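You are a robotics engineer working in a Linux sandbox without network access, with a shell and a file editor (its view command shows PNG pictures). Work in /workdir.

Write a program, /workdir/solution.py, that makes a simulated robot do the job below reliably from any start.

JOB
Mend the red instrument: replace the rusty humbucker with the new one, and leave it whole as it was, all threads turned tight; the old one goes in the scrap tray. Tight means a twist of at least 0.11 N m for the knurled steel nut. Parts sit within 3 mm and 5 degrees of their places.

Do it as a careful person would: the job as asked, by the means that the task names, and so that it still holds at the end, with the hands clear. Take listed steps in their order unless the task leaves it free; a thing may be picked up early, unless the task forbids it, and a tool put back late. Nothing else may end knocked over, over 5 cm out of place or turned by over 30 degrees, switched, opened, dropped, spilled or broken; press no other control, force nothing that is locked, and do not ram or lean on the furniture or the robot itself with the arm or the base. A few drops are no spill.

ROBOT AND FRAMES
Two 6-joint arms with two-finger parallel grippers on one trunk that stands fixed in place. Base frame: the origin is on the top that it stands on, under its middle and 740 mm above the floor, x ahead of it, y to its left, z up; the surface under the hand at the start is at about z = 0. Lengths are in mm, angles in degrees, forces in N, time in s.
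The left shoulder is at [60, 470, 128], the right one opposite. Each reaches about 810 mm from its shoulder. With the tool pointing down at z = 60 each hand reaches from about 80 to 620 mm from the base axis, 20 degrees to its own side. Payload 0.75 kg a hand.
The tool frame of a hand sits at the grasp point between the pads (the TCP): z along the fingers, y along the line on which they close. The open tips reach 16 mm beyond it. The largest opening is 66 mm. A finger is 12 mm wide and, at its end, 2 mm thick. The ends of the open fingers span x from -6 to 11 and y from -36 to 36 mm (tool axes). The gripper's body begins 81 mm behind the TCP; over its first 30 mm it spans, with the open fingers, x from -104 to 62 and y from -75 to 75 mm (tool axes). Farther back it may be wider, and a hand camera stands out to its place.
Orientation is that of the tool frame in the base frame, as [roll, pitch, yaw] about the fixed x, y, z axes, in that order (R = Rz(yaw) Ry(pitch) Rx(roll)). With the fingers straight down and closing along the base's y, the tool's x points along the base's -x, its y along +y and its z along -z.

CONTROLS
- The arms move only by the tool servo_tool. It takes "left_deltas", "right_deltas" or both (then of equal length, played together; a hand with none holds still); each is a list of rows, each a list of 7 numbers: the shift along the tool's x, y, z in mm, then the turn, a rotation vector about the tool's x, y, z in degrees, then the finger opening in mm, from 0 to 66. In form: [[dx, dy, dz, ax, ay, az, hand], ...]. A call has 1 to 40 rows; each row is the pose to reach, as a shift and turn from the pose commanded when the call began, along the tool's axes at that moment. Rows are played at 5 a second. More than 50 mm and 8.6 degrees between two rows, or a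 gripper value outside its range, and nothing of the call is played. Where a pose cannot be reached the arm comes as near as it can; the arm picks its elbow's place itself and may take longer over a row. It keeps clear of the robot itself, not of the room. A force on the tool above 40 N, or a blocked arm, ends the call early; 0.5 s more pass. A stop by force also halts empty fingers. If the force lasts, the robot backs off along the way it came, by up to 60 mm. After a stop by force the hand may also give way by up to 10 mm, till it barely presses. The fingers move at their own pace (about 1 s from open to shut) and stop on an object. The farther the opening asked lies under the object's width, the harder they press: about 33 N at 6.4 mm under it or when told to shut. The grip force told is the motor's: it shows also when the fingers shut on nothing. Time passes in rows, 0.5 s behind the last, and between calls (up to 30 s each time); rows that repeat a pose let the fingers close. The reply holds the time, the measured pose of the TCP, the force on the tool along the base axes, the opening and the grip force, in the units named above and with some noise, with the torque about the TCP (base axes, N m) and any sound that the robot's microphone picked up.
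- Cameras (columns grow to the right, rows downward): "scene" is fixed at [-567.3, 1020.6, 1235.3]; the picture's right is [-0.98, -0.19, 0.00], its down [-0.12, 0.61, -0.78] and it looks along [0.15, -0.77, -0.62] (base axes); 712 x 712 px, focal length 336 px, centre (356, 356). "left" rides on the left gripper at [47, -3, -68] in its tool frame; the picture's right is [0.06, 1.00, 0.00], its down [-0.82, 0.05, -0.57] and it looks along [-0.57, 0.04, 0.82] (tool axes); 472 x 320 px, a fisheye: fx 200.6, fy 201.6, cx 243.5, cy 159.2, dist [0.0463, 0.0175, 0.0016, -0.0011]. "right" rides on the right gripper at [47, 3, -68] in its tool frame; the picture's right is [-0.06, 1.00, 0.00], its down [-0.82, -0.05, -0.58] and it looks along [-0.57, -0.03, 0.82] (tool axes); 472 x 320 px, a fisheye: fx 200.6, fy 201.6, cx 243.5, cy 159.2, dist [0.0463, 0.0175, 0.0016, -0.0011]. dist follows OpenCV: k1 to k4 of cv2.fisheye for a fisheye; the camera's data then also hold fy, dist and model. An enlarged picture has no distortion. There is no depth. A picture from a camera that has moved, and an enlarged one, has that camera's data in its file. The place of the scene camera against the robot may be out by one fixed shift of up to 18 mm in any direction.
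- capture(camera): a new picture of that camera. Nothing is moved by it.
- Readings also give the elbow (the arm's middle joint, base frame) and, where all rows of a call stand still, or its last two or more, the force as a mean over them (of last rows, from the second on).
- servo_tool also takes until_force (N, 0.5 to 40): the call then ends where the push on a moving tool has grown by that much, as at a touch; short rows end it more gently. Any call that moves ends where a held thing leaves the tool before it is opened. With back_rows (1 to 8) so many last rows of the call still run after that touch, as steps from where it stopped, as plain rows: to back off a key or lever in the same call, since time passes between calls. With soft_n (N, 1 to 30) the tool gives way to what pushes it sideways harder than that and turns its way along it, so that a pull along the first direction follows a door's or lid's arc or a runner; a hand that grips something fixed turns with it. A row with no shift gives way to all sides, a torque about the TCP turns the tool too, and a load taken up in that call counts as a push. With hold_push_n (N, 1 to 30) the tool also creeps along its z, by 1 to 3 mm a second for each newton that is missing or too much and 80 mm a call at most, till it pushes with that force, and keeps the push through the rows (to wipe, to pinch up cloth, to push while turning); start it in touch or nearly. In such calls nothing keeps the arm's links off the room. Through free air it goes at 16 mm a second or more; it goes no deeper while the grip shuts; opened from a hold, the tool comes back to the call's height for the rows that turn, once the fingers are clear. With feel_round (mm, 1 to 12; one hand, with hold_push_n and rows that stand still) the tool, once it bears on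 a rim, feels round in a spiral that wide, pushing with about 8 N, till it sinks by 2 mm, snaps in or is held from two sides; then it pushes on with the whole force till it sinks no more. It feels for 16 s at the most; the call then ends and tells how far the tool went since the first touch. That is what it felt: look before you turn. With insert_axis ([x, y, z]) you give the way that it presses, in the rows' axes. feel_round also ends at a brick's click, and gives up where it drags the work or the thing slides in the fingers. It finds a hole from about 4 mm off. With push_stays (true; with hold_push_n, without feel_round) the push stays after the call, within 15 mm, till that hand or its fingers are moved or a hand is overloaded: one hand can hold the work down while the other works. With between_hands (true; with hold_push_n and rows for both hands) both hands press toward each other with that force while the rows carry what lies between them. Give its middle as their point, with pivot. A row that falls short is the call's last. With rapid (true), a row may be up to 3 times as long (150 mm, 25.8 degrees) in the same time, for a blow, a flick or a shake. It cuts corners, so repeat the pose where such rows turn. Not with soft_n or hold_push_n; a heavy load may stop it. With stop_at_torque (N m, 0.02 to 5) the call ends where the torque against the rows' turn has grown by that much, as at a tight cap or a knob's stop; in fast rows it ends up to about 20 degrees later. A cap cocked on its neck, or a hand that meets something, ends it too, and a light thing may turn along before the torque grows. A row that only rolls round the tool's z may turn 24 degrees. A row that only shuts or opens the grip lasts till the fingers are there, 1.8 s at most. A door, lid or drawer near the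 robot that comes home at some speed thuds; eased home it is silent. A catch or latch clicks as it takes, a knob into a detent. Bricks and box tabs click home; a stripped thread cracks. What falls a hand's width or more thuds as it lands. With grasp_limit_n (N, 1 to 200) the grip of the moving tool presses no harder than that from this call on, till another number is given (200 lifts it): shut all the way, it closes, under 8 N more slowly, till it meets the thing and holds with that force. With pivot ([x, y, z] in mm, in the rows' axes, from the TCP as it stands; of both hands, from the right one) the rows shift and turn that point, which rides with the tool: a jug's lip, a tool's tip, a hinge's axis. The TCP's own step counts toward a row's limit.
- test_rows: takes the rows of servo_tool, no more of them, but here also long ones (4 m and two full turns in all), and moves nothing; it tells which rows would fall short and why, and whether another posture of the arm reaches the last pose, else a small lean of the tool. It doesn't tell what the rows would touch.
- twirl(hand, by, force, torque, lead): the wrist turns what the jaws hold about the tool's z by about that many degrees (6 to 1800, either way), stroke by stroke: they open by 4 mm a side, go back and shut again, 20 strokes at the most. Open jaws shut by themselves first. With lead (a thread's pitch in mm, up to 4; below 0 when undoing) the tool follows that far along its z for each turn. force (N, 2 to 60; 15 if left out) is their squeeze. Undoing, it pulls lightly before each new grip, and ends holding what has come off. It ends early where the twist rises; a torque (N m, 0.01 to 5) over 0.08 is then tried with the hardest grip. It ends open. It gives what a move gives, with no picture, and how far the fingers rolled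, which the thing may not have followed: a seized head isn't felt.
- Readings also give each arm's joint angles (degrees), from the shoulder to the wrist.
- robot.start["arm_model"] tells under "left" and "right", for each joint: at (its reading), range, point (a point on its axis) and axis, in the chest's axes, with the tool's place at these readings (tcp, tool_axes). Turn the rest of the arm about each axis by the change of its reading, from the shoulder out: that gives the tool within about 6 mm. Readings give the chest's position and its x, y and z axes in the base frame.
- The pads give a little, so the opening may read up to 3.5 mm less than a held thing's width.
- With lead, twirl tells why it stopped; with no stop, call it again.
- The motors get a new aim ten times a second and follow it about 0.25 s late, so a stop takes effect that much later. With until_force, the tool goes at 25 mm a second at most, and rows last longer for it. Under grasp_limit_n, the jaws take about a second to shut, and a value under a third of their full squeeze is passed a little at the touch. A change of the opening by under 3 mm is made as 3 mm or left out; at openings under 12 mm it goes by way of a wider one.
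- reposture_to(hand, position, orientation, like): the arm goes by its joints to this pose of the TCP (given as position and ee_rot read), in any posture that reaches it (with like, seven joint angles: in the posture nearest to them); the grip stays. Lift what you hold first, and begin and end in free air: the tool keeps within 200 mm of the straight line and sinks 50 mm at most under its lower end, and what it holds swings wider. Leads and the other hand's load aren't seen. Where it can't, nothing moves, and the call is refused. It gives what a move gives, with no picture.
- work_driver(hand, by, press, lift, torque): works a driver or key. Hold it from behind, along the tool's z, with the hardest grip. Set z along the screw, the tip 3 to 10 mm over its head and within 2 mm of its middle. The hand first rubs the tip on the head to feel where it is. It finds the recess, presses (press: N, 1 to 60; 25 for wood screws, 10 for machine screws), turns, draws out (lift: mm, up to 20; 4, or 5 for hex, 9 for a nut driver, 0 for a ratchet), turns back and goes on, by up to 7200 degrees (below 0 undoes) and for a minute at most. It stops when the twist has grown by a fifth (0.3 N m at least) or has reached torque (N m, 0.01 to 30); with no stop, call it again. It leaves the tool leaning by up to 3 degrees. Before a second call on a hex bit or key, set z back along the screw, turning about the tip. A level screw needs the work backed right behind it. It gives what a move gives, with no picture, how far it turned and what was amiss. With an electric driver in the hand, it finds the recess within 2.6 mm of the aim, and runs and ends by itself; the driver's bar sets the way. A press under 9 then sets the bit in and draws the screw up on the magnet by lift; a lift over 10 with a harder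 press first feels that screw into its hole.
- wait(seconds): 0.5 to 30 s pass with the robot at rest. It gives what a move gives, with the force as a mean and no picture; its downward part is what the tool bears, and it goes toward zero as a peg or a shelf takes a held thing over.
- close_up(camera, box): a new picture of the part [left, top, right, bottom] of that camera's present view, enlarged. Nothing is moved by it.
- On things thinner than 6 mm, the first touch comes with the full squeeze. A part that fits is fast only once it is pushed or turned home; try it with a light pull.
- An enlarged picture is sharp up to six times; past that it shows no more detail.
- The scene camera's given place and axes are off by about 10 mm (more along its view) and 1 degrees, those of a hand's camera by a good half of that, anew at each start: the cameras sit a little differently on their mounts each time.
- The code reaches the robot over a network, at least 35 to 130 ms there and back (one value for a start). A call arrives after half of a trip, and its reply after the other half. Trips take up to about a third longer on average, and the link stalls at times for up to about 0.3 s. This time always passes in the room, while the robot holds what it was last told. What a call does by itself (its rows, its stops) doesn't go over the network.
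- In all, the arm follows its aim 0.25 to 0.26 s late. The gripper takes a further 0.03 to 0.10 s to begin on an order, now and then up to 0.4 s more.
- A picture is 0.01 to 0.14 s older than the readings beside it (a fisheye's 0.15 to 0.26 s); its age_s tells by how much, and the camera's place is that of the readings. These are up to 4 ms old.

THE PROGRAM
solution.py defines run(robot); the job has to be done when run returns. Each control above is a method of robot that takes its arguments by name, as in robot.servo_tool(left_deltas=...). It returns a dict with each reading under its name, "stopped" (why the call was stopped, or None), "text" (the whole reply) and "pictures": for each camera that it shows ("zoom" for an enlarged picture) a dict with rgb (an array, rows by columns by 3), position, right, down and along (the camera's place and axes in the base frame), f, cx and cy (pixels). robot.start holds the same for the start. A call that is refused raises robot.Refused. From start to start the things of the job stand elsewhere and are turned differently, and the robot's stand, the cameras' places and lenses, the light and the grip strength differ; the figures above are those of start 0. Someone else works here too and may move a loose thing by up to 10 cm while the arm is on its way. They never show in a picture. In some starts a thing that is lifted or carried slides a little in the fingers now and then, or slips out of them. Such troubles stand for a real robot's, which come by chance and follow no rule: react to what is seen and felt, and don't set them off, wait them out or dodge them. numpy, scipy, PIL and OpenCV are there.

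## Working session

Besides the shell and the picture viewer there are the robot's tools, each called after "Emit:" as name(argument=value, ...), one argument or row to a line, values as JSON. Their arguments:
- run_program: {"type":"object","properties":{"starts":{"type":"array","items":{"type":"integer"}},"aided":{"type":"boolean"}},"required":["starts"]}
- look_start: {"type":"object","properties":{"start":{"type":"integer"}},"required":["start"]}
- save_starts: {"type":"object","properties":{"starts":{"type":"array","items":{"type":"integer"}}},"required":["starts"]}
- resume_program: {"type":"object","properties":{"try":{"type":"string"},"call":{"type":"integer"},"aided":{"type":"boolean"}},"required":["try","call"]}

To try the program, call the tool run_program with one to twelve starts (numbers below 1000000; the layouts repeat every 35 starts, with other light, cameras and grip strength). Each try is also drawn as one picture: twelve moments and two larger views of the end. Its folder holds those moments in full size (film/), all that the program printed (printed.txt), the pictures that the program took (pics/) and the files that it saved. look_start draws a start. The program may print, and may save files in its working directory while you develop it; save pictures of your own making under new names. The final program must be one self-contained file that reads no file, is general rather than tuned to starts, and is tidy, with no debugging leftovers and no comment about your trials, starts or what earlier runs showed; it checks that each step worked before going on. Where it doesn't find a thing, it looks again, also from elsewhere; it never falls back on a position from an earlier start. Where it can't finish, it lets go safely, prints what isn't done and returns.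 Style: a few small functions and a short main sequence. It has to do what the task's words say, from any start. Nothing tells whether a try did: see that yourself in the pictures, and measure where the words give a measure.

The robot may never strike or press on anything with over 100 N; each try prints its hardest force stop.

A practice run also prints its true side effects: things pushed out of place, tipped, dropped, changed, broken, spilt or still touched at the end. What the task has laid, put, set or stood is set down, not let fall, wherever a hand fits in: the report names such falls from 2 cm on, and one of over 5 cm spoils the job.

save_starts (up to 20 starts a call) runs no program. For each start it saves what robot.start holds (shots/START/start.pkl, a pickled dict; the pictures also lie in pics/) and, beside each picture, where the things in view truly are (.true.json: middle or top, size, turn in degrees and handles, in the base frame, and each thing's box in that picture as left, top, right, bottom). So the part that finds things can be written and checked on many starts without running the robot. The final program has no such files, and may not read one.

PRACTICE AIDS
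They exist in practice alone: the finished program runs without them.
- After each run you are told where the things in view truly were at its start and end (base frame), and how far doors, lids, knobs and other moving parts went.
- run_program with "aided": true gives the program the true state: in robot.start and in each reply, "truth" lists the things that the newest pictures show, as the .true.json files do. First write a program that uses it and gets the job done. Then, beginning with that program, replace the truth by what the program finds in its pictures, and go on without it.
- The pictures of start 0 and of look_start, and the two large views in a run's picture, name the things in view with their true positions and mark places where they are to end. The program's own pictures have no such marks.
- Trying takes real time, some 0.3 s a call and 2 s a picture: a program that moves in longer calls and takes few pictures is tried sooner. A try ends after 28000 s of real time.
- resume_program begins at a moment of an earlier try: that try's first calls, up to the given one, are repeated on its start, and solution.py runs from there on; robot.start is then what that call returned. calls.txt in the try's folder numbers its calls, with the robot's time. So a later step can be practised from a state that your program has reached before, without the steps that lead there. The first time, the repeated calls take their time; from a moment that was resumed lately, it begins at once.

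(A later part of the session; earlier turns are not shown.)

```bash
cd /workdir && cat dev/a_geo.py dev/b_hand.py
```

```text
"""Replace the rusty humbucker of the red guitar body with the new one.

The arms' readings are off by millimetres and degrees, so every fine step is
aimed by fitting known outlines (fingers, plate, body, parts) to hand-camera
pictures. Poses are 4x4 matrices; lengths are mm and angles degrees.
"""
from dataclasses import dataclass, replace
from itertools import product

import cv2
import numpy as np
from numpy.linalg import inv, norm
from scipy.ndimage import gaussian_filter1d
from scipy.spatial.transform import Rotation


class Failed(Exception):
    """A step that could not be completed."""


class Lost(Failed):
    """A loose part is not where it should be, or has left the fingers."""


class Blocked(Failed):
    """A hand has met something on its way."""


# ---------------------------------------------------------------- geometry

def pose(R=np.eye(3), p=(0, 0, 0)):
    M = np.eye(4)
    M[:3, :3], M[:3, 3] = R, p
    return M


def shift(x=0.0, y=0.0, z=0.0):
    return pose(p=(x, y, z))


def spin(x=0.0, y=0.0, z=0.0):
    return pose(Rotation.from_rotvec((x, y, z), degrees=True).as_matrix())


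def rotvec(M):
    return Rotation.from_matrix(M[:3, :3]).as_rotvec(degrees=True)


def apply(M, X):
    return np.asarray(X, float) @ M[:3, :3].T + M[:3, 3]


def unit(v):
    return v / (norm(v, axis=-1, keepdims=True) + 1e-12)


def nudge(x, pivot):
    """The motion that turns by x[3:] about pivot and then shifts by x[:3]."""
    return shift(*(pivot + x[:3])) @ spin(*x[3:]) @ shift(*-pivot)


def offset(A, B):
    """Shift and turn, along the common frame's axes, that lead from pose A to pose B."""
    return np.r_[B[:3, 3] - A[:3, 3], rotvec(B @ inv(A))]


def moved(A, x):
    return nudge(np.asarray(x, float), A[:3, 3]) @ A


def heading(M):
    return np.degrees(np.arctan2(M[1, 1], M[0, 1])) - 90


def wrap(angle, period=360):
    return (angle + period / 2) % period - period / 2


def ramp(v, zero, one):
    return np.clip((v - zero) / (one - zero), 0, 1)


def down(point, yaw=0.0):
    """Tool pose with the fingers straight down; at yaw 0 the camera looks along +x."""
    return shift(*point) @ spin(z=yaw) @ spin(y=180)


# ---------------------------------------------------------------- fitting outlines to pictures

def camera_pose(pic):
    axes = np.c_[pic["right"], pic["down"], pic["along"]]
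    return pose(Rotation.from_matrix(axes).as_matrix(), pic["position"])


def pixels(lens, v):
    """Where points, given in the camera's frame, lie in its picture."""
    if "dist" not in lens:
        return v[..., :2] / np.maximum(v[..., 2:], 1) * lens["f"] + (lens["cx"], lens["cy"])
    angle = np.arctan2(norm(v[..., :2], axis=-1), v[..., 2])[..., None]
    bent = angle * np.polyval([*lens["dist"][::-1], 1], angle ** 2)
    return unit(v[..., :2]) * bent * (lens["f"], lens["fy"]) + (lens["cx"], lens["cy"])


class View:
    """A picture with the pose of its camera and a mask of what the hand hides."""

    def __init__(self, pic, camera):
        self.lens, self.camera = pic, camera
        self.rgb = pic["rgb"].astype(np.float32)
        self.hidden = np.zeros(self.rgb.shape[:2], np.uint8)

    def project(self, X):
        return pixels(self.lens, apply(inv(self.camera), X))

    def hide(self, X, margin=4):
        hull = cv2.convexHull(self.project(X).clip(-9999, 9999).astype(np.int32))
        cv2.fillConvexPoly(self.hidden, hull, 1)
        cv2.polylines(self.hidden, [hull], True, 1, 2 * margin)

    def shows(self, X):
        uv = self.project(X)
        inside = ((uv > 3) & (uv < np.array(self.hidden.shape[::-1]) - 4)).all(-1)
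        inside &= apply(inv(self.camera), X)[..., 2] > 20
        u, v = np.moveaxis(np.where(inside[..., None], uv, 0).astype(int), -1, 0)
        return inside & (self.hidden[v, u] == 0)

    def colours(self, X):
        """Colours at a 2-D array of points; black where they are not shown."""
        rgb = cv2.remap(self.rgb, self.project(X).astype(np.float32), None, cv2.INTER_LINEAR)
        return rgb * self.shows(X)[..., None]


def colour_steps(rgb, uv, normal, reach, tone):
    """Offsets and weights of the four likeliest edges along each normal."""
    step = 0.5 if reach < 10 else 1.0
    s = np.arange(-reach - 4, reach + 4.01, step)
    line = (uv[:, None] + normal[:, None] * s[:, None]).astype(np.float32)
    side = (normal[:, None, ::-1] * (1, -1)).astype(np.float32)
    profile = sum(cv2.remap(rgb, line + k * side, None, cv2.INTER_LINEAR, borderMode=cv2.BORDER_REPLICATE)
                  for k in (-1, 0, 1)) / 3
    slope = norm(gaussian_filter1d(profile, 0.8 / step, axis=1, order=1), axis=2) / step
    m = int(3 / step)
    a, b, c = slope[:, m - 1:-m - 1], slope[:, m:-m], slope[:, m + 1:1 - m]
    weight = ((b > a) & (b >= c)) * ramp(b, 2, 8) * tone(profile[:, :-2 * m], profile[:, 2 * m:])
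    place = s[m:-m] + step * np.clip(0.5 * (a - c) / np.minimum(a - 2 * b + c, -1e-6), -0.5, 0.5)
    best = np.argsort(-weight * (1 + b / 200), 1)[:, :4]
    return np.take_along_axis(place, best, 1), np.take_along_axis(weight, best, 1)


def measure(views, model, M, pivot, reach):
    """Edges near the model's outline, and how they move with the model's pose."""
    found = [(np.zeros((0, 6)), np.zeros((0, 4)), np.zeros((0, 4)))]
    for view in views:
        for X, along, tone in model(apply(inv(M), view.camera[:3, 3]), view):
            X, along = apply(M, X), along @ M[:3, :3].T
            shown = view.shows(X)
            if not shown.any():
                continue
            X, along = X[shown], along[shown]
            v, uv = apply(inv(view.camera), X), view.project(X)
            normal = unit(view.project(X + 0.05 * along) - uv)[:, ::-1] * (-1, 1)
            g = np.c_[normal, -(normal * v[:, :2]).sum(1) / v[:, 2]] * view.lens["f"] / v[:, 2:]
            g = g @ view.camera[:3, :3].T
            found.append((np.c_[g, np.radians(np.cross(X - pivot, g))],
                          *colour_steps(view.rgb, uv, normal, reach, tone)))
    return [np.concatenate(part) for part in zip(*found)]


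def fit(views, model, M, pivot, sigma, reach, least=30):
    """Adjust the model's pose M until its outline lies on the pictures' edges.

    model(eye, view) lists edges as (points, directions, tone), with the inside
    on their left; sigma is the doubt about M (shift, turn about pivot) and reach
    the first search range in pixels. Returns the pose and the share of the
    visible outline that was matched.
    """
    pivot, total = np.asarray(pivot, float), np.zeros(6)
    prior = np.diag(1 / np.square(sigma))
    rng = np.random.default_rng(0)
    for reach in [r for r in (80, 50, 25, 12, 5) if r <= reach] + [2]:
        J, place, weight = measure(views, model, nudge(total, pivot) @ M, pivot + total[:3], reach)
        if len(J) < least:
            return M, 0.0
        spread = inv(prior + J.T @ J / len(J) / (reach / 4) ** 2)
        x = rng.multivariate_normal(np.zeros(6), spread, 40 if reach > 2 else 1)
        x[0] = 0
        for width in np.geomspace(reach / 4, max(reach / 10, 0.4), 10):
            miss = place - (x @ J.T)[..., None]
            share = weight * np.exp(-0.5 * (miss / width) ** 2)
            support = share.sum(2) + 0.05
            share /= support[..., None] * (3 * width) ** 2
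            pull = (share * miss).sum(2) @ J - (total + x) @ prior
            x += np.linalg.solve((J.T * share.sum(2)[:, None]) @ J + prior, pull[..., None])[..., 0]
        best = np.argmax(np.log(support).sum(1) / 9 - 0.5 * ((total + x) ** 2 @ prior).sum(1))
        total += x[best]
    return nudge(total, pivot) @ M, ((abs(miss[best]) < 1.2) & (weight > 0.2)).any(1).mean()


def polyline(P, spacing, closed=True, trim=0.0):
    """Sample points and directions along a line through the points P."""
    P = np.asarray(P, float)
    X, along = [], []
    for a, b in zip(P, np.roll(P, -1, 0) if closed else P[1:]):
        d, length = unit(b - a), norm(b - a) - 2 * trim
        n = max(round(length / spacing), 1)
        X += [a + d * (trim + length * (k + 0.5) / n) for k in range(n)]
        along += [d] * n
    return np.array(X), np.array(along)


def at_height(P, z):
    return np.c_[P, np.full(len(P), z)]


def circle(centre, radius, n=36):
    a = np.linspace(0, 2 * np.pi, n, endpoint=False)
    return centre + radius * np.c_[np.cos(a), np.sin(a), 0 * a], np.c_[-np.sin(a), np.cos(a), 0 * a]


def rectangle(x0, x1, y0, y1, z=0.0, spacing=2.0, trim=2.0):
    return polyline(at_height([(x0, y0), (x1, y0), (x1, y1), (x0, y1)], z), spacing, trim=trim)


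def prism(rim, low, high, eye):
    """The silhouette of an upright prism as it is seen from above."""
    X, along = rim
    return np.c_[X[:, :2], np.where(np.cross(along, eye - X)[:, 2] < 0, low, high)], along


def facing(rim, eye):
    """The sides of an outline that face the eye."""
    X, along = rim
    keep = np.cross(along, unit(eye - X))[:, 2] < -0.1
    return X[keep], along[keep]


def in_sight(line, eye, corners):
    """The part of a line that a box does not hide from the eye."""
    X, along = line
    t = (np.array([corners.min(0), corners.max(0)])[:, None] - X) / (eye - X + 1e-9)
    keep = np.maximum(t.min(0).max(1), 0) > t.max(0).min(1)
    return X[keep], along[keep]


def silhouette(points, eye):
    """The outline of a convex body as the eye sees it."""
    rays = points - eye
    ahead = unit(rays.mean(0))
    right = unit(np.cross(ahead, (0.1, 0.2, 1)))
    flat = rays @ np.c_[right, np.cross(right, ahead)] / (rays @ ahead)[:, None]
    return polyline(points[cv2.convexHull(flat.astype(np.float32), returnPoints=False)[:, 0]], 1.3)


def lathed(profile, n=48):
    """Points on a body of revolution with this profile of (radius, height)."""
    return np.concatenate([circle((0, 0, z), radius, n)[0] for radius, z in profile])


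def box(x, y, z):
    return np.array([(a, b, c) for a in x for b in y for c in z], float)


# Tones: how well the colours inside and outside of an edge suit it.

def dark_tone(a, b):
    return ramp(a.max(-1), 95, 65) * ramp(b.max(-1) - a.max(-1), 8, 30)


def creamy(c):
    r, g, b = np.moveaxis(c + 1, -1, 0)
    return ramp(g / r, 0.8, 0.88) * ramp(g, 60, 90) * ramp(g / b, 0.9, 0.96)


def reddish(c):
    return ramp(c[..., 0] / (c[..., 1:].max(-1) + 8), 1.25, 1.7)


def yellowish(c):
    r, g, b = np.moveaxis(c + 1, -1, 0)
    return ramp(b / g, 0.62, 0.45) * ramp(g / r, 0.55, 0.65)


def yellow_tone(a, b):
    return ramp(yellowish(a) - yellowish(b), 0.1, 0.5)


def cream_tone(a, b):
    return creamy(a) * (0.3 + 0.7 * ramp(a[..., 1] - b[..., 1], 10, 40))


def silver_tone(a, b):
    return light_tone(a, b) * ramp(a[..., 1] / (a[..., 0] + 1), 0.8, 0.9)


def on_red_tone(a, b):
    return np.maximum(ramp(reddish(b) - reddish(a), 0.2, 0.6), 0.5 * ramp(b.min(-1) - a.max(-1), 20, 60))


def light_tone(a, b):
    return ramp(a[..., 1] - b[..., 1], 8, 30)


def shade_tone(a, b):
    return light_tone(b, a)


def any_tone(a, b):
    return np.ones(a.shape[:-1])

# ---------------------------------------------------------------- the hands

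TIP = 16.0                                          # fingertips beyond the TCP
CLEAR = 120.0                                       # the fingertips' height for travel
FINGER = np.array([[11.74, 10.53, -4], [7.7, 1.47, 16.6], [7.84, -0.06, 16],
                   [-1.97, -0.12, 15.9], [-9.25, 1.9, -4]])   # as the hand's camera sees it
KNUCKLE = box((-30, 17), (6, 80), (-38,))
FRICTION = np.array([0.11, 0.78, 0.42, 0.15, 0.22, 0.17])     # how far it holds each joint back
JOINTS = [0, 1, 3, 4, 5, 6]


def both_sides(points, gap):
    points = points + (0, gap / 2, 0)
    return points, (points * (1, -1, 1))[::-1]


def fingers_model(eye, view):
    return [(*polyline(line, 0.8, closed=False, trim=0.6), dark_tone) for line in both_sides(FINGER, view.gap)]


def hand_shape(gap):
    """Points on the fingers' flanks and on the gripper's body, in the tool frame."""
    flank = [box((-2 - 0.37 * h, 7.8 + 0.19 * h), (0, 2 + 0.44 * h), (TIP - h,)) for h in range(0, 80, 4)]
    return np.concatenate([*both_sides(np.concatenate(flank), gap), box((-104, -20, 62), (-75, 0, 75), (-81,))])


class Arm:
    """One arm, with the sag and friction of its joints allowed for."""

    part = held = None                                         # what it holds, and where in the tool frame

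    def __init__(self, robot, side):
        self.robot, self.side, self.team = robot, side, [self]
        start = robot.start
        arm = start["arm_model"][side]
        chest = pose(np.array(start["chest axes"]).T, start["chest position"])
        self.rest = np.array(arm["at"])[JOINTS]
        self.limits = np.array(arm["range"])[JOINTS]
        self.pivots = apply(chest, arm["point"])[JOINTS]
        self.axes = unit(np.array(arm["axis"])[JOINTS]) @ chest[:3, :3].T
        self.tool = chest @ pose(Rotation.from_matrix(np.array(arm["tool_axes"]).T).as_matrix(), arm["tcp"])
        self.note(start)
        self.error = np.zeros(6)                               # true pose minus reading
        self.doubt = 1.0                                       # about that: 0 just after a fix, 1 with none
        self.aim, self.opening = self.read, 66.0               # as commanded last
        self.sag = np.array([0, -0.5, 0, 0, 0, 0.0])           # how far weight holds each joint back
        self.friction, self.tuned_at = FRICTION, np.full(6, np.inf)

    def note(self, reply):
        self.readings = {name.removeprefix(self.side + "_"): value for name, value in reply.items()}
        turn = Rotation.from_euler("xyz", self.readings["ee_rot"], degrees=True)
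        self.read = pose(turn.as_matrix(), self.readings["position"])
        self.joints = np.array(self.readings["joint angles"])[JOINTS]
        self.gap = self.readings["finger_gap"]

    def call(self, control, **arguments):
        reply = control(**arguments)
        for arm in self.team:
            arm.note(reply)
        return reply

    @property
    def pose(self):
        return moved(self.read, self.error)

    def reading_for(self, goal):
        return pose(spin(*-self.error[3:])[:3, :3] @ goal[:3, :3], goal[:3, 3] - self.error[:3])

    def forward(self, q):
        """Tool pose and Jacobian at the joint angles q."""
        M, axes, pivots = np.eye(4), [], []
        for axis, pivot, angle in zip(self.axes, self.pivots, q - self.rest):
            axes.append(M[:3, :3] @ axis)
            pivots.append(apply(M, pivot))
            M = M @ nudge(np.r_[0, 0, 0, axis * angle], pivot)
        M = M @ self.tool
        return M, np.r_[np.radians(np.cross(axes, M[:3, 3] - pivots)).T, np.transpose(axes)]

    def solve(self, read, q=None, margin=0.0):
        """Joint angles that give this reading, or None where it is out of reach."""
        q = np.array(self.joints if q is None else q, float)
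        for _ in range(40):
            M, J = self.forward(q)
            step = np.linalg.lstsq(J, offset(M, read), rcond=1e-6)[0]
            q += step / max(1, abs(step).max() / 12)
            if abs(step).max() < 1e-3:
                q[5] = wrap(q[5])
                return q if ((q > self.limits[:, 0] + margin) & (q < self.limits[:, 1] - margin)).all() else None
        return None

    def rows(self, aims):
        return {f"{self.side}_deltas": [[*map(float, (*M[:3, 3], *rotvec(M), self.opening))]
                                        for M in inv(self.aim) @ np.array(aims)]}

    def can_reach(self, goal):
        """Whether the arm gets to the goal from above, clear of the robot's own body."""
        way = [self.reading_for(M) for M in (raised(goal), goal @ shift(z=-60), goal @ shift(z=4))]
        if any(self.solve(M, margin=6) is None for M in way):
            return False
        return "every row is in reach" in self.robot.test_rows(**self.rows(way))["text"]

    def play(self, aims, opening=None, **options):
        """Command these poses, one a row; returns the reply."""
        self.opening = self.opening if opening is None else opening
        before, way = self.read, offset(self.aim, aims[0])
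        n = int(max(norm(way[:3]) / 40, norm(way[3:]) / 7)) + 1
        lead_in = [moved(self.aim, way * k / n) for k in range(1, n)]
        reply = self.call(self.robot.servo_tool, **self.rows(lead_in + aims), **options)
        self.aim, way = aims[-1], offset(before, self.read)
        self.doubt = min(1.0, self.doubt + norm(way[:3]) / 300 + norm(way[3:]) / 900)
        short = "out of reach" in reply["text"] and norm(offset(self.read, self.aim))
        if reply["stopped"] or short or "hold_push_n" in options:
            self.anchor()
        if self.part and self.gap < self.part.width - 2.5:
            lost, self.part = self.part, None
            lost.pose = self.pose @ self.held
            raise Lost(f"the {lost.name} slipped out of the fingers")
        if short > 15:
            raise Blocked(f"the {self.side} hand fell short of its goal")
        if reply["stopped"] and not options:
            raise Blocked(f"the {self.side} hand met something on its way")
        return reply

    def strain(self):
        """The joint angles, and how far the command pulls at each joint beyond its weight."""
        q, aimed = self.solve(self.read), self.solve(self.aim)
        return (self.joints, np.zeros(6)) if q is None or aimed is None else (q, aimed - q - self.sag)

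    def relaxed(self):
        """A command that holds the arm where it is, with no joint about to slip."""
        q, strain = self.strain()
        return self.forward(q + self.sag + strain.clip(-0.3 * self.friction, 0.3 * self.friction))[0]

    def anchor(self):
        """Command afresh the pose that leaves the arm where it is, free of strain."""
        self.aim = self.forward(self.strain()[0] + self.sag)[0]
        angles = Rotation.from_matrix(self.aim[:3, :3]).as_euler("xyz", degrees=True)
        try:
            self.call(self.robot.reposture_to, hand=self.side, position=self.aim[:3, 3].tolist(),
                      orientation=angles.tolist(), like=self.readings["joint angles"])
        except self.robot.Refused:
            self.aim = self.read

    def tune(self):
        """In free air: swing each joint to and fro to learn its sag and friction in this posture."""
        self.anchor()
        q, swing, lags = self.solve(self.aim), (3 * FRICTION + 2) * (1, -1, 1, 1, 1, 1), []
        for steps in 2 * [(0.3, 0.6, 1, 1), (0.7, 0.4, 0, 0)]:
            self.play([self.forward(q + k * swing)[0] for k in steps])
            lags.append(self.strain()[1] + self.sag)
        felt = (np.mean(lags[::2], 0) - np.mean(lags[1::2], 0)) / 2 * np.sign(swing)
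        self.friction = np.clip((FRICTION + 2 * felt) / 3, 0.8 * FRICTION, 1.6 * FRICTION)
        self.sag, self.tuned_at = np.mean(lags, 0), q

    def move(self, goal, opening=None, pace=30.0, insist=False, **options):
        """One straight move; False if it ended at a touch."""
        target, friction = self.reading_for(goal), self.friction
        way = offset(self.read, target)
        (q0, strain), q1 = self.strain(), self.solve(target)
        near = self.solve(moved(target, -way * min(1, 8 / (norm(way) + 1e-9))), q1)
        if q1 is None or near is None:
            raise Failed(f"the {self.side} hand cannot reach {goal[:3, 3].round()}")
        if abs(q1[5] - q0[5]) > 120:
            self.roll(q1[5])
            return self.move(goal, opening, pace, **options)
        sense = np.sign(q1 - near) * (abs(q1 - near) > friction / 4)
        lead = np.where(sense, sense * np.clip(sense * strain * insist, friction, 1.6 * friction),
                        strain.clip(-0.3 * friction, 0.3 * friction))
        end = self.forward(q1 + self.sag + lead)[0]
        first = moved(self.read, offset(target, end)) if norm(way[:3]) < 60 else self.aim
        way = offset(first, end)
        n = int(np.ceil(max(norm(way[:3]) / pace, norm(way[3:]) / 6, 1)))
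        aims = [moved(first, way * min(k / n, 1)) for k in range(n + 2)]
        for k in range(0, len(aims), 34):
            if self.play(aims[k:k + 34], opening, **options)["stopped"]:
                return False
        if not options:
            q = self.strain()[0]
            self.sag += 0.3 * (sense * (q - q0) > 2 * friction) * np.clip(q1 - q, -friction, friction)
        return True

    def feel(self, goal, force):
        """Move slowly toward the goal; False if something stands in the way."""
        for _ in range(3):
            before = self.pose
            if self.move(goal, pace=4, until_force=force):
                return True
            if norm(offset(before, self.pose)[:3]) < 2:
                break
        return False

    def reach(self, goal, within=(0.8, 1.5), point=(0, 0, TIP)):
        """Move gently, and correct until a point of the tool lies within (sideways, height) of its goal."""
        if not self.feel(goal, 14):
            raise Blocked(f"the {self.side} hand met something on its way")
        for _ in range(12):
            miss = offset(self.pose @ shift(*point), goal @ shift(*point))
            if norm(miss[:2]) < within[0] and abs(miss[2]) < within[1]:
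                return
            J = self.forward(self.joints)[1]
            J_point = J + np.r_[np.radians(np.cross(J[3:].T, self.pose[:3, :3] @ point)).T, 0 * J[3:]]
            across = abs(unit(J[:3, 0]) @ miss[:3])
            used = np.ones(6)
            if norm(miss) < 5:                      # joints move in jerks: leave alone those that are right
                used[1] = abs(np.linalg.solve(J_point, miss)[1]) > 0.4
                if across < 0.5 * within[0]:
                    used[[0, 3, 5]] = 0
                elif norm(miss[:2]) ** 2 - across ** 2 < (0.5 * within[0]) ** 2 and abs(miss[2]) < within[1]:
                    used[[1, 2, 4]] = 0
            weights = np.array([1, 1, 1, 0.3, 0.3, 0.3])
            dq = np.linalg.lstsq(J_point * used * weights[:, None], miss * weights, rcond=1e-6)[0]
            self.move(moved(self.pose, J @ dq), pace=4, insist=True)

    def travel(self, goal, opening=None):
        """Go to a pose by way of the free air over everything on the bench."""
        if norm(offset(self.pose, goal) * (1, 1, 0, 1, 1, 1)) > 20:
            self.rise()
            self.move(raised(goal), opening)
            if abs(self.joints - self.tuned_at)[1:3].max() > 30 and self.pose[0, 3] > 190:
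                self.tune()
        self.move(goal, opening, pace=15)

    def rise(self):
        if raised(self.pose)[2, 3] > self.pose[2, 3] + 5:
            self.move(raised(self.pose), pace=15)

    def press(self, force, seconds=1.0, **options):
        """Bear down with this force."""
        return self.play([self.aim] * round(5 * seconds), hold_push_n=force, **options)

    def grip(self, opening):
        self.play([self.relaxed()] * 2, opening)
        return self.gap

    def roll(self, to, rise=0.0):
        """Turn the last joint alone to this angle."""
        by, start = self.joints[5] - to, self.relaxed()
        n = max(int(np.ceil(abs(by) / 23)), 1)
        self.play([start @ shift(z=-rise * k / n) @ spin(z=by * k / n) for k in range(n + 1)])

    def twist(self, samples):
        """The torque about the upright, as a mean."""
        values = [self.readings["wrist_torque"][2]]
        for _ in range(samples - 1):
            self.call(self.robot.wait, seconds=0.5)
            values.append(self.readings["wrist_torque"][2])
        return np.mean(values)


def raised(M):
    """The tool pose M, lifted to the height for travel."""
    return shift(z=max(0.0, CLEAR - apply(M, (0, 0, TIP))[2])) @ M


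class Hand(Arm):
    """An arm with its camera, by which it corrects its own pose and finds parts."""

    def __init__(self, robot, side):
        super().__init__(robot, side)
        self.lens = robot.start["pictures"][side]
        self.mount = inv(self.read) @ camera_pose(self.lens)   # the camera as the robot reports it
        self.eye = self.mount                                  # the camera as it really sits

    def picture(self, low, high, subject=None):
        """A sharp picture of this part of the view, with the fingers and their load masked."""
        pic = self.robot.close_up(camera=self.side, box=[int(v) for v in (*low, *high)])["pictures"]["zoom"]
        self.read = camera_pose(pic) @ inv(self.mount)
        view = View(pic, self.pose @ self.eye)
        view.gap = self.gap
        for finger in both_sides(np.r_[FINGER, KNUCKLE], self.gap):
            view.hide(apply(self.pose, finger))
        if self.part and self.part is not subject:
            view.hide(apply(self.pose @ self.held, self.part.hull))
        return view

    def look(self, points, margin, subject=None):
        uv = pixels(self.lens, apply(inv(self.pose @ self.eye), points))
        size = np.array(self.lens["rgb"].shape[1::-1])
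        middle = np.clip((uv.min(0) + uv.max(0)) / 2, 50, size - 50)
        half = np.minimum(np.minimum(middle, size - middle), np.clip(np.ptp(uv, axis=0).max() / 2 + margin, 30, 130))
        return self.picture(middle - half, middle + half, subject)

    def look_around(self):
        return [self.picture((left, 10), (left + 230, 240)) for left in (20, 225)]

    def calibrate(self):
        """Find how the camera really sits, from the fingers at two openings."""
        views = []
        for opening in (24.0, 66.0):
            self.grip(opening)
            views.append(self.look(apply(self.pose, np.concatenate(both_sides(FINGER, self.gap))), 30))
            views[-1].camera = self.mount
            views[-1].hidden[:] = 0
        M, share = fit(views, fingers_model, np.eye(4), self.mount[:3, 3], (6, 5, 6, 0.5, 0.5, 0.5), 80)
        if share > 0.7:
            self.eye = inv(M) @ self.mount
        return share > 0.7

    def fix(self, model, M, views=None):
        """Correct the hand's pose by pictures of a model that is known to stand at M."""
        views, tries = views or self.look_around(), []
        for doubt in sorted({min(self.doubt, 0.4), 1.0}):
            sigma = np.r_[[1 + 9 * doubt] * 3, [0.4 + 4 * doubt] * 3]
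            tries.append(fit(views, model, M, self.pose[:3, 3], sigma, 12 + 70 * doubt, least=110))
            if tries[-1][1] > 0.88:
                break
        seen, share = max(tries, key=lambda found: found[1])
        if share > 0.68:
            correction = M @ inv(seen)
            self.error, self.doubt = offset(self.read, correction @ self.pose), 0.0
            for view in views:
                view.camera = correction @ view.camera
        return share > 0.68

    def see(self, part, M, doubt, tilt=3.0):
        """The pose of a part that lies within about doubt mm of M, or None."""
        hull = apply(M, part.hull)
        distance = norm(hull.mean(0) - (self.pose @ self.eye)[:3, 3])
        view = self.look(hull, 8 + 400 * doubt / distance, part)
        sigma = (doubt, doubt, doubt, tilt, tilt, 0.01 if part.round else 1 + doubt)
        seen, share = fit([view], part.model, M, hull.mean(0), sigma, 12 + 3 * doubt * view.lens["f"] / distance)
        return seen if share > part.share else None

    def see_held(self, watcher=None):
        """Find again how the held part sits in the fingers."""
        for doubt, tilt in ((2, 3), (6, 12)):
            seen = (watcher or self).see(self.part, self.pose @ self.held, doubt, tilt)
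            if seen is not None:
                self.held = inv(self.pose) @ seen
                return True
        return False
```

```bash
cd /workdir && cat dev/c_model.py dev/d_find.py dev/z_debug.py build.sh
```

```text
# ---------------------------------------------------------------- shapes of the instrument and its parts
# The instrument's frame has its origin on the bench under the humbucker, x toward
# the thumb rest and y toward the neck pocket. A loose part's origin is under its middle.

BODY_TOP, PLATE_TOP, BUSH_TOP, KNOB_SEAT, SHAFT_TOP = 50.0, 52.0, 61.0, 62.0, 73.2
PLATE = at_height([
    (94.0, -25.0), (94.9, -21.0), (94.4, -9.2), (91.9, 12.4), (89.5, 24.1), (87.2, 27.5), (80.0, 31.0),
    (66.7, 34.9), (55.1, 37.3), (45.3, 37.9), (-13.9, 38.1), (-37.5, 40.2), (-44.5, 44.1), (-52.8, 60.0),
    (-60.9, 86.4), (-66.9, 101.0), (-71.1, 105.1), (-80.9, 105.5), (-96.4, 102.8), (-107.6, 99.2),
    (-111.8, 95.2), (-117.2, 80.4), (-122.8, 59.4), (-126.3, 44.0), (-127.4, 34.3), (-127.4, 14.5),
    (-126.6, -15.0), (-125.6, -30.8), (-124.0, -36.5), (-119.5, -40.4), (-110.2, -43.7), (-100.4, -45.4),
    (-88.6, -45.8), (15.9, -46.2), (55.4, -45.6), (67.1, -44.5), (78.2, -40.0), (88.9, -31.2)], PLATE_TOP)
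BODY = at_height([
    (-75, 139), (-104, 122), (-122, 94), (-131, 38), (-130, -44), (-145, -94), (-150, -150), (-144, -186),
    (-122, -230), (-102, -244), (54, -244), (100, -220), (131, -190), (138, -130), (130, -14), (120, 14),
    (96, 34), (14, 50), (9, 99), (-31, 108)], BODY_TOP)
CLAMPS = [rectangle(*sides, 66, trim=0)[0] for sides in ((-43, -23, -274, -228), (-127, -85, -77, -57), (85, 132, -112, -92))]
POSTS = np.array([(-89.0, 78.0), (-96.0, 28.0), (-100.0, -20.0)])
CAVITY = rectangle(-43.35, 43.35, -19.6, 19.4, BODY_TOP)
PICKUP_SEAT = shift(z=36)
PICKUP_RIM = rectangle(-34.8, 34.8, -18.8, 18.8, trim=5)
POLES = [circle((10.19 * (k - 2.5), y, 26.64), 2.56, 12) for k in range(6) for y in (-9.19, 9.19)]
POLES = [np.concatenate(part) for part in zip(*POLES)]
PICKUP_HULL = np.r_[box((-35, 35), (-19, 19), (0, 26.3)), box((-43, 43), (-7, 7), (0, 3))]
NUT_HULL = lathed([(8.22, 0), (8.56, 0.34), (8.56, 7.66), (8.22, 8)])
KNOB_HULL = lathed([(10.35, 0), (10.13, 14.5), (8, 15.9), (5.5, 17), (3, 17.7)])
PLATE_RIM = polyline(PLATE, 2.0)
WINDOW = rectangle(-36.1, 36.1, -20.05, 20.05, PLATE_TOP, trim=4)
REST_FOOT = rectangle(61.3, 71, -29, 24, PLATE_TOP, trim=4)


def plate_edges(eye):
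    """The plate's rim, where the thumb rest does not hide it, and the foot of the thumb rest."""
    return [(*in_sight(PLATE_RIM, eye, box((59, 73), (-30, 25), (52, 67))), cream_tone),
            (*facing(REST_FOOT, eye), shade_tone)]


def plate_model(eye, view):
    return plate_edges(eye) + [(*circle((*post, PLATE_TOP), 5.23, 24), shade_tone) for post in POSTS]


def body_model(eye, view):
    """Bridge pickup, bridge and neck pocket."""
    return [(*rectangle(-34.1, 34.5, -115.4, -78.2, 60.3), silver_tone),
            (*rectangle(-39.9, 39.6, -177.5, -138.2, 53.3), silver_tone),
            (*polyline(at_height([(-30.1, 100), (-30.1, 46.6), (10, 46.6)], BODY_TOP), 2, False, 2), on_red_tone)]


def posts_model(eye, view):
    return [(*circle((*POSTS[2], BUSH_TOP), 2.95, 16), shade_tone),
            *[(*circle((*post, SHAFT_TOP), 2, 16), any_tone) for post in POSTS[:2]]]


def closed_model(eye, view):
    return body_model(eye, view) + plate_edges(eye) + [(*facing(WINDOW, eye), shade_tone)]


def open_model(eye, view):
    return body_model(eye, view) + posts_model(eye, view) + [(*CAVITY, any_tone)]


def pickup_model(eye, view, tone):
    if unit(eye - (0, 0, 26))[2] < 0.25:
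        return [(*silhouette(PICKUP_HULL[:8], eye), dark_tone)]
    X, along = prism(PICKUP_RIM, 0, 25.9, eye)
    return [(*POLES, tone), (X[X[:, 2] > 0], along[X[:, 2] > 0], any_tone)]


def new_model(eye, view):
    return pickup_model(eye, view, light_tone)


def rusty_model(eye, view):
    return pickup_model(eye, view, shade_tone)


def nut_model(eye, view):
    face = (0, 0, 8 * (eye[2] > 4))
    bore = circle(face, 5.0) if abs(unit(eye - face)[2]) > 0.2 else circle(face, 5.0, 0)
    return [(*silhouette(NUT_HULL, eye), shade_tone), (*bore, any_tone), (*facing(circle(face, 8.22, 48), eye), any_tone)]


def knob_model(eye, view):
    rims = [circle((0, 0, 14.5), 10.13, 60)] + [circle((0, 0, 0), 10.35, 60)] * int(eye[2] < 0)
    return [(*silhouette(KNOB_HULL, eye), any_tone), *[(*facing(rim, eye), any_tone) for rim in rims]]


def tray_model(eye, view):
    X, along = prism(rectangle(-65, 65, -65, 65, spacing=3, trim=12), 0, 30, eye)
    return [(X, along, yellow_tone)]


@dataclass(eq=False)
class Part:
    """A loose part: how it looks, how it is held, and where it was seen last."""
    name: str
    model: object                   # its edges, for fitting
    hull: np.ndarray                # points that enclose it
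    likeness: object                # how much a colour speaks for it
    turns: tuple                    # the turns about the upright that leave it looking the same
    width: float = 0.0              # the opening that reads when it is held
    grasp: np.ndarray = None        # the tool's pose on it
    slide: float = 0.0              # how far along it the fingers may also take it
    share: float = 0.6              # so much of its outline must be seen
    outline: np.ndarray = None      # its footprint, if that is not the hull's
    pose: np.ndarray = None

    @property
    def round(self):
        return len(self.turns) > 4

    @property
    def top(self):
        return self.hull[:, 2].max()

    @property
    def footprint(self):
        points = (self.hull if self.outline is None else self.outline)[:, :2].astype(np.float32)
        return cv2.convexHull(points)[:, 0] if self.outline is None else points


ANY_TURN = tuple(range(-180, 180, 30))
NEW = Part("new humbucker", new_model, PICKUP_HULL, None, (0, 180), 37.4, down((0, 0, 17.5 + TIP)), 24)
RUSTY = replace(NEW, name="rusty humbucker", model=rusty_model)
NUT = Part("nut", nut_model, NUT_HULL, None, ANY_TURN, 16.0, down((0, 0, 2 + TIP)), share=0.55)
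KNOB = Part("knob", knob_model, KNOB_HULL, None, ANY_TURN, 20.0, down((0, 0, 4 + TIP)))
TRAY = Part("scrap tray", tray_model, box((-65, 65), (-65, 65), (0, 30)), yellowish, (0, 90, 180, 270))
THUMB_REST = shift(65.5, 4, 56.5) @ spin(x=-30) @ down((0, 0, TIP), -90)
COVER = Part("scratch plate", plate_model, PLATE, creamy, (0,), 11.2, THUMB_REST, outline=PLATE)


# ---------------------------------------------------------------- finding things on the bench

CELL = 2.0                          # of the map of the bench within the arms' reach
GRID = np.stack(np.meshgrid(np.arange(0, 680, CELL), np.arange(-600, 600, CELL), indexing="ij"), -1)


def cells(points):
    return np.round((np.asarray(points)[..., :2] - GRID[0, 0]) / CELL).astype(np.int32)[..., ::-1]


def covered(outlines):
    """The map's cells that lie inside of these outlines."""
    mask = np.zeros(GRID.shape[:2], np.uint8)
    for outline in outlines:
        cv2.fillPoly(mask, [cells(outline)], 1)
    return mask > 0


def top_view(views, height):
    """The pictures as one map, with what they show taken to lie at this height; black where unseen."""
    X = np.dstack([GRID, np.broadcast_to(height, GRID.shape[:2])])
    rgb = np.zeros(X.shape, np.float32)
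    for view in views:
        rgb = np.where(rgb.any(-1, keepdims=True), rgb, view.colours(X))
    return rgb


def foreign(rgb, surfaces):
    """How far each colour of a map is from the usual colour of every one of these surfaces."""
    shade, away = np.log(rgb + 15), np.ones(rgb.shape[:2])
    for surface in surfaces:
        if (surface & rgb.any(-1)).sum() > 200:
            change = shade - np.median(shade[surface & rgb.any(-1)], axis=0)
            light = change.mean(-1)
            away = np.minimum(away, ramp(np.hypot(norm(change - light[..., None], axis=-1), light / 4), 0.06, 0.25))
    return away


def likely_places(rgb, likeness, part, allowed, count):
    """Where, and how turned, the part's footprint stands out most from its surroundings."""
    seen = rgb.any(-1).astype(np.float32)
    half = int(norm(part.footprint, axis=1).max() / CELL) + 8
    likeness = likeness.astype(np.float32) * seen
    yaws = [0] if part.round else np.arange(0, 360 / len(part.turns), 10)
    scores = []
    for yaw in yaws:
        inside = np.zeros((2 * half + 1,) * 2, np.float32)
        outline = apply(spin(z=yaw), at_height(part.footprint, 0))[:, 1::-1] / CELL + half
        cv2.fillPoly(inside, [np.round(16 * outline).astype(np.int32)], 1, shift=4)
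        ring = cv2.dilate(inside, np.ones((11, 11))) - cv2.dilate(inside, np.ones((3, 3)))
        (a, shown), (b, around) = [[cv2.filter2D(m, -1, k / k.sum(), borderType=cv2.BORDER_CONSTANT)
                                    for m in (likeness, seen)] for k in (inside, ring)]
        scores.append((a / (shown + 0.01) - b / (around + 0.01)) * ramp(shown, 0.4, 0.9) * (around > 0.3))
    best, score = np.argmax(scores, 0), np.max(scores, 0) * allowed
    for _ in range(count):
        cell = np.unravel_index(score.argmax(), score.shape)
        if score[cell] < 0.05:
            return
        yield shift(*GRID[cell]) @ spin(z=yaws[best[cell]])
        score[norm(GRID - GRID[cell], axis=-1) < 0.7 * half * CELL] = 0


def lookouts(hand, near):
    """Poses from which the hand's camera sees the bench round a point, then farther off."""
    side = 1 if hand.side == "left" else -1
    for dx, dy, lean in ((0, 0, 15), (0, 50, -10), (70, -40, 25), (0, -130, 0), (0, 130, 0), (90, 130, 25)):
        x, y = np.clip(near[0], 250, 310) + dx, side * np.clip(side * near[1] + dy, 80, 420)
        lookout = down((x, y, 200)) @ spin(y=-lean)
        if hand.solve(hand.reading_for(lookout), margin=12) is not None:
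            yield lookout


def clearance(points, obstacles):
    """How far the points stay from upright obstacles, each given by the outline of its top."""
    room = np.inf
    for outline in obstacles:
        polygon = outline[:, :2].astype(np.float32)
        for x, y, _ in points[points[:, 2] < outline[0, 2] + 1]:
            room = min(room, -cv2.pointPolygonTest(polygon, (x, y), True))
    return room


def grasps(part):
    """Ways to take a loose part, the plainest first: (awkwardness, turn, the tool's pose on it)."""
    found = []
    slides = np.unique(np.linspace(-part.slide, part.slide, 5))
    rolls = (0, 11, -11, 22, -22) if part.slide else (0,)
    for turn, slide, pitch, roll in product(part.turns, slides, range(-45, 46, 15), rolls):
        tips = apply(part.grasp, (0, 0, TIP))
        grasp = shift(x=slide) @ nudge(np.r_[0, 0, 0, roll, 0, 0], tips) @ part.grasp
        grasp = grasp @ nudge(np.r_[0, 0, 0, 0, pitch, 0], np.array([0, 0, TIP]))
        lowest = apply(grasp, hand_shape(part.width + 12))[:, 2].min() - part.hull[:, 2].min()
        if lowest > -6:
            cost = abs(slide) / 12 + abs(pitch) / 12 + abs(roll) / 4
            cost += abs(wrap(heading(part.pose @ spin(z=turn) @ grasp))) / 200
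            found.append((cost, turn, shift(z=max(0, 1.9 - lowest)) @ grasp))
    return sorted(found, key=lambda way: way[0])


# ---------------------------------------------------------------- DEV ONLY
import pickle, base64, types, copy
np.set_printoptions(precision=2, suppress=True, linewidth=200)
LOG, MOVES = [], []
_fit, _move, _look = fit, Arm.move, Hand.picture
def fit(views, model, M, pivot, sigma, reach, **k):
    out = _fit(views, model, M, pivot, sigma, reach, **k)
    d = out[0] @ inv(M); pv = np.asarray(pivot, float)
    print(f'   fit {getattr(model, "__name__", "?")} #{[getattr(v, "id", -1) for v in views]} share {out[1]:.2f} d', apply(d, pv) - pv, rotvec(d))
    for v in views:
        if hasattr(v, 'id') and v.id < len(LOG):
            LOG[v.id]['fits'].append(dict(name=getattr(model, '__name__', '?'), M0=M, M=out[0], share=out[1], camera=v.camera, pivot=pv, sigma=sigma, reach=reach, hidden=np.packbits(v.hidden),
                                          edges=[apply(out[0], e[0]) for e in model(apply(inv(out[0]), v.camera[:3, 3]), v)]))
    return out
def move(self, goal, *a, **k):
    import sys
    out = _move(self, goal, *a, **k); m = offset(self.pose, goal)
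    print(f'  {self.side[0]} {sys._getframe(1).f_code.co_name} {goal[:3, 3].round(1)} miss {m[:3].round(1)} {m[3:].round(1)} gap {self.gap} c{CALLS[0]}', TEXT[0])
    return out
TEXT = ['']
def look(self, *a, **k):
    v = _look(self, *a, **k); v.id = len(LOG)
    LOG.append(dict(side=self.side, pic=v.lens, camera=v.camera, read=self.read, pose=self.pose, eye=self.eye, gap=self.gap, fits=[], tag=TAG[0], truth=LAST[0].get('truth'), joints=self.joints, call=CALLS[0]))
    return v
_rows = Arm.play
def rows(self, *a, **k):
    import sys
    who = sys._getframe(1).f_code.co_name
    out = _rows(self, *a, **k); TEXT[0] = extra(out)[:150]
    MOVES.append(dict(side=self.side, aim=self.aim, read=self.read, q=self.solve(self.read), qa=self.solve(self.aim), F=out[self.side + '_ft_force'], T=out[self.side + '_wrist_torque'], by=who, tag=TAG[0], text=extra(out)))
    if who not in ('move', 'tune'):
        print(f'  {self.side[0]} {who} at {self.pose[:3, 3].round(1)} j6 {self.joints[5]} F {out[self.side + "_ft_force"]} Tz {out[self.side + "_wrist_torque"][2]} gap {self.gap} c{CALLS[0]}', TEXT[0])
    return out
Arm.move, Hand.picture, Arm.play = move, look, rows
def traced(owner, name, show=lambda a, out: ''):
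    f = getattr(owner, name) if owner else globals()[name]
    def g(*a, **k):
        out = f(*a, **k); print(f' > {name}', show(a, out)); return out
    setattr(owner, name, g) if owner else globals().__setitem__(name, g)
def brief(M): return None if M is None else np.r_[M[:3, 3], heading(M)].round(1)
traced(Arm, 'tune', lambda a, o: f'{a[0].side} sag {a[0].sag} friction {a[0].friction}')
traced(Hand, 'fix', lambda a, o: f'{o} {a[0].error}')
traced(Bench, 'search', lambda a, o: f'{a[2].name} {brief(a[2].pose)}')
traced(Bench, 'free_spot', lambda a, o: brief(o))
traced(Bench, 'choose_grasp', lambda a, o: f'{brief(a[2].pose)} {offset(a[2].grasp, o[0])} {o[1]}')
traced(Bench, 'check_seated', lambda a, o: f'{a[2].name} {offset(a[3], a[2].pose)}')
traced(Hand, 'see_held', lambda a, o: f'{o} {offset(inv(a[0].part.grasp), a[0].held)}')
traced(None, 'tightening_stroke', lambda a, o: f'{o:.3f} idle {np.median(a[1]):.3f}')
TAG, CALLS, LAST, CHECK = [''], [0], [{}], {}
def tag(t): TAG[0] = t; print('==', t, 'call', CALLS[0])
def extra(reply):
    return ' | '.join(l for l in reply['text'].split('\n') if not l.startswith(("stops so far", 'left_', 'right_', 'chest', 'time_s', 'left joints', 'right joints')))
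def truth(name, near=None):
    T = LAST[0].get('truth') or []; T = T['things'] if isinstance(T, dict) else T
    T = [t for t in T if t['name'] == name and 'centre' in t]
    if near is not None: T = sorted(T, key=lambda t: norm(np.array(t['centre'][:2]) - near[:2]))[:1]
    return [(t['centre'], t['yaw'], t['tilt'], t['foot_top_z']) for t in T]
class Spy:
    def __init__(s, robot): s.__dict__['r'] = robot
    def __getattr__(s, n):
        f = getattr(s.r, n)
        if n in ('start', 'Refused'): return f
        def g(**k):
            CALLS[0] += 1
            LAST[0] = f(**k)
            return LAST[0]
        return g
class P(pickle.Pickler):
    def persistent_id(s, o):
        if isinstance(o, Spy): return 'robot'
        if isinstance(o, np.ndarray) and o.ndim == 3 and o.shape[2] == 3 and o.shape[0] > 100: return ('im',) + o.shape
        if isinstance(o, type) and globals().get(o.__name__) is o: return ('g', o.__name__)
        if isinstance(o, types.FunctionType) and globals().get(o.__name__) is o: return ('g', o.__name__)
def freeze(o):
    import io; b = io.BytesIO(); P(b).dump(o); return b.getvalue()
def thaw(b, robot):
    import io
    class U(pickle.Unpickler):
        def persistent_load(s, p):
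            return robot if p == 'robot' else globals()[p[1]] if p[0] == 'g' else np.zeros(p[1:], np.uint8)
    return U(io.BytesIO(b)).load()
RESUME, STOP = None, ()
def run(robot):
    robot = Spy(robot)
    try:
        if RESUME:
            name, CALLS[0], blob = RESUME
            job = thaw(base64.b64decode(blob), robot)
            todo = steps()[[s[0] for s in steps()].index(name):]
        else:
            job, todo = Bench(robot), steps()
        for name, step, *args in todo:
            tag(name)
            CHECK[name] = (CALLS[0], freeze(job))
            if name in STOP: break
            step(job, *args)
        print('FINISHED')
    except Failed as e:
        import traceback; print('FAILED', TAG[0], e, '||', extra(LAST[0])[:300], [f.name for f in traceback.extract_tb(e.__traceback__)])
    except Exception:
        import traceback; print('FAILED CRASH', TAG[0], traceback.format_exc())
    finally:
        for l in LOG:
            l['pic'] = dict(l['pic']); l['pic']['rgb'] = cv2.imencode('.png', l['pic']['rgb'])[1]
        pickle.dump(LOG, open('log.pkl', 'wb'))
        pickle.dump(MOVES, open('moves.pkl', 'wb'))
        pickle.dump(CHECK, open('check.pkl', 'wb'))
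        print('. ' * 5 + '\n' * 3000)
#!/bin/bash
# build.sh [STOP step]
cd /workdir; cat dev/a_geo.py dev/b_hand.py dev/c_model.py dev/d_find.py dev/e_job.py dev/z_debug.py > solution.py
[ -n "$1" ] && echo "STOP = ('$1',)" >> solution.py
python3 -c "exec(open('solution.py').read())"
```

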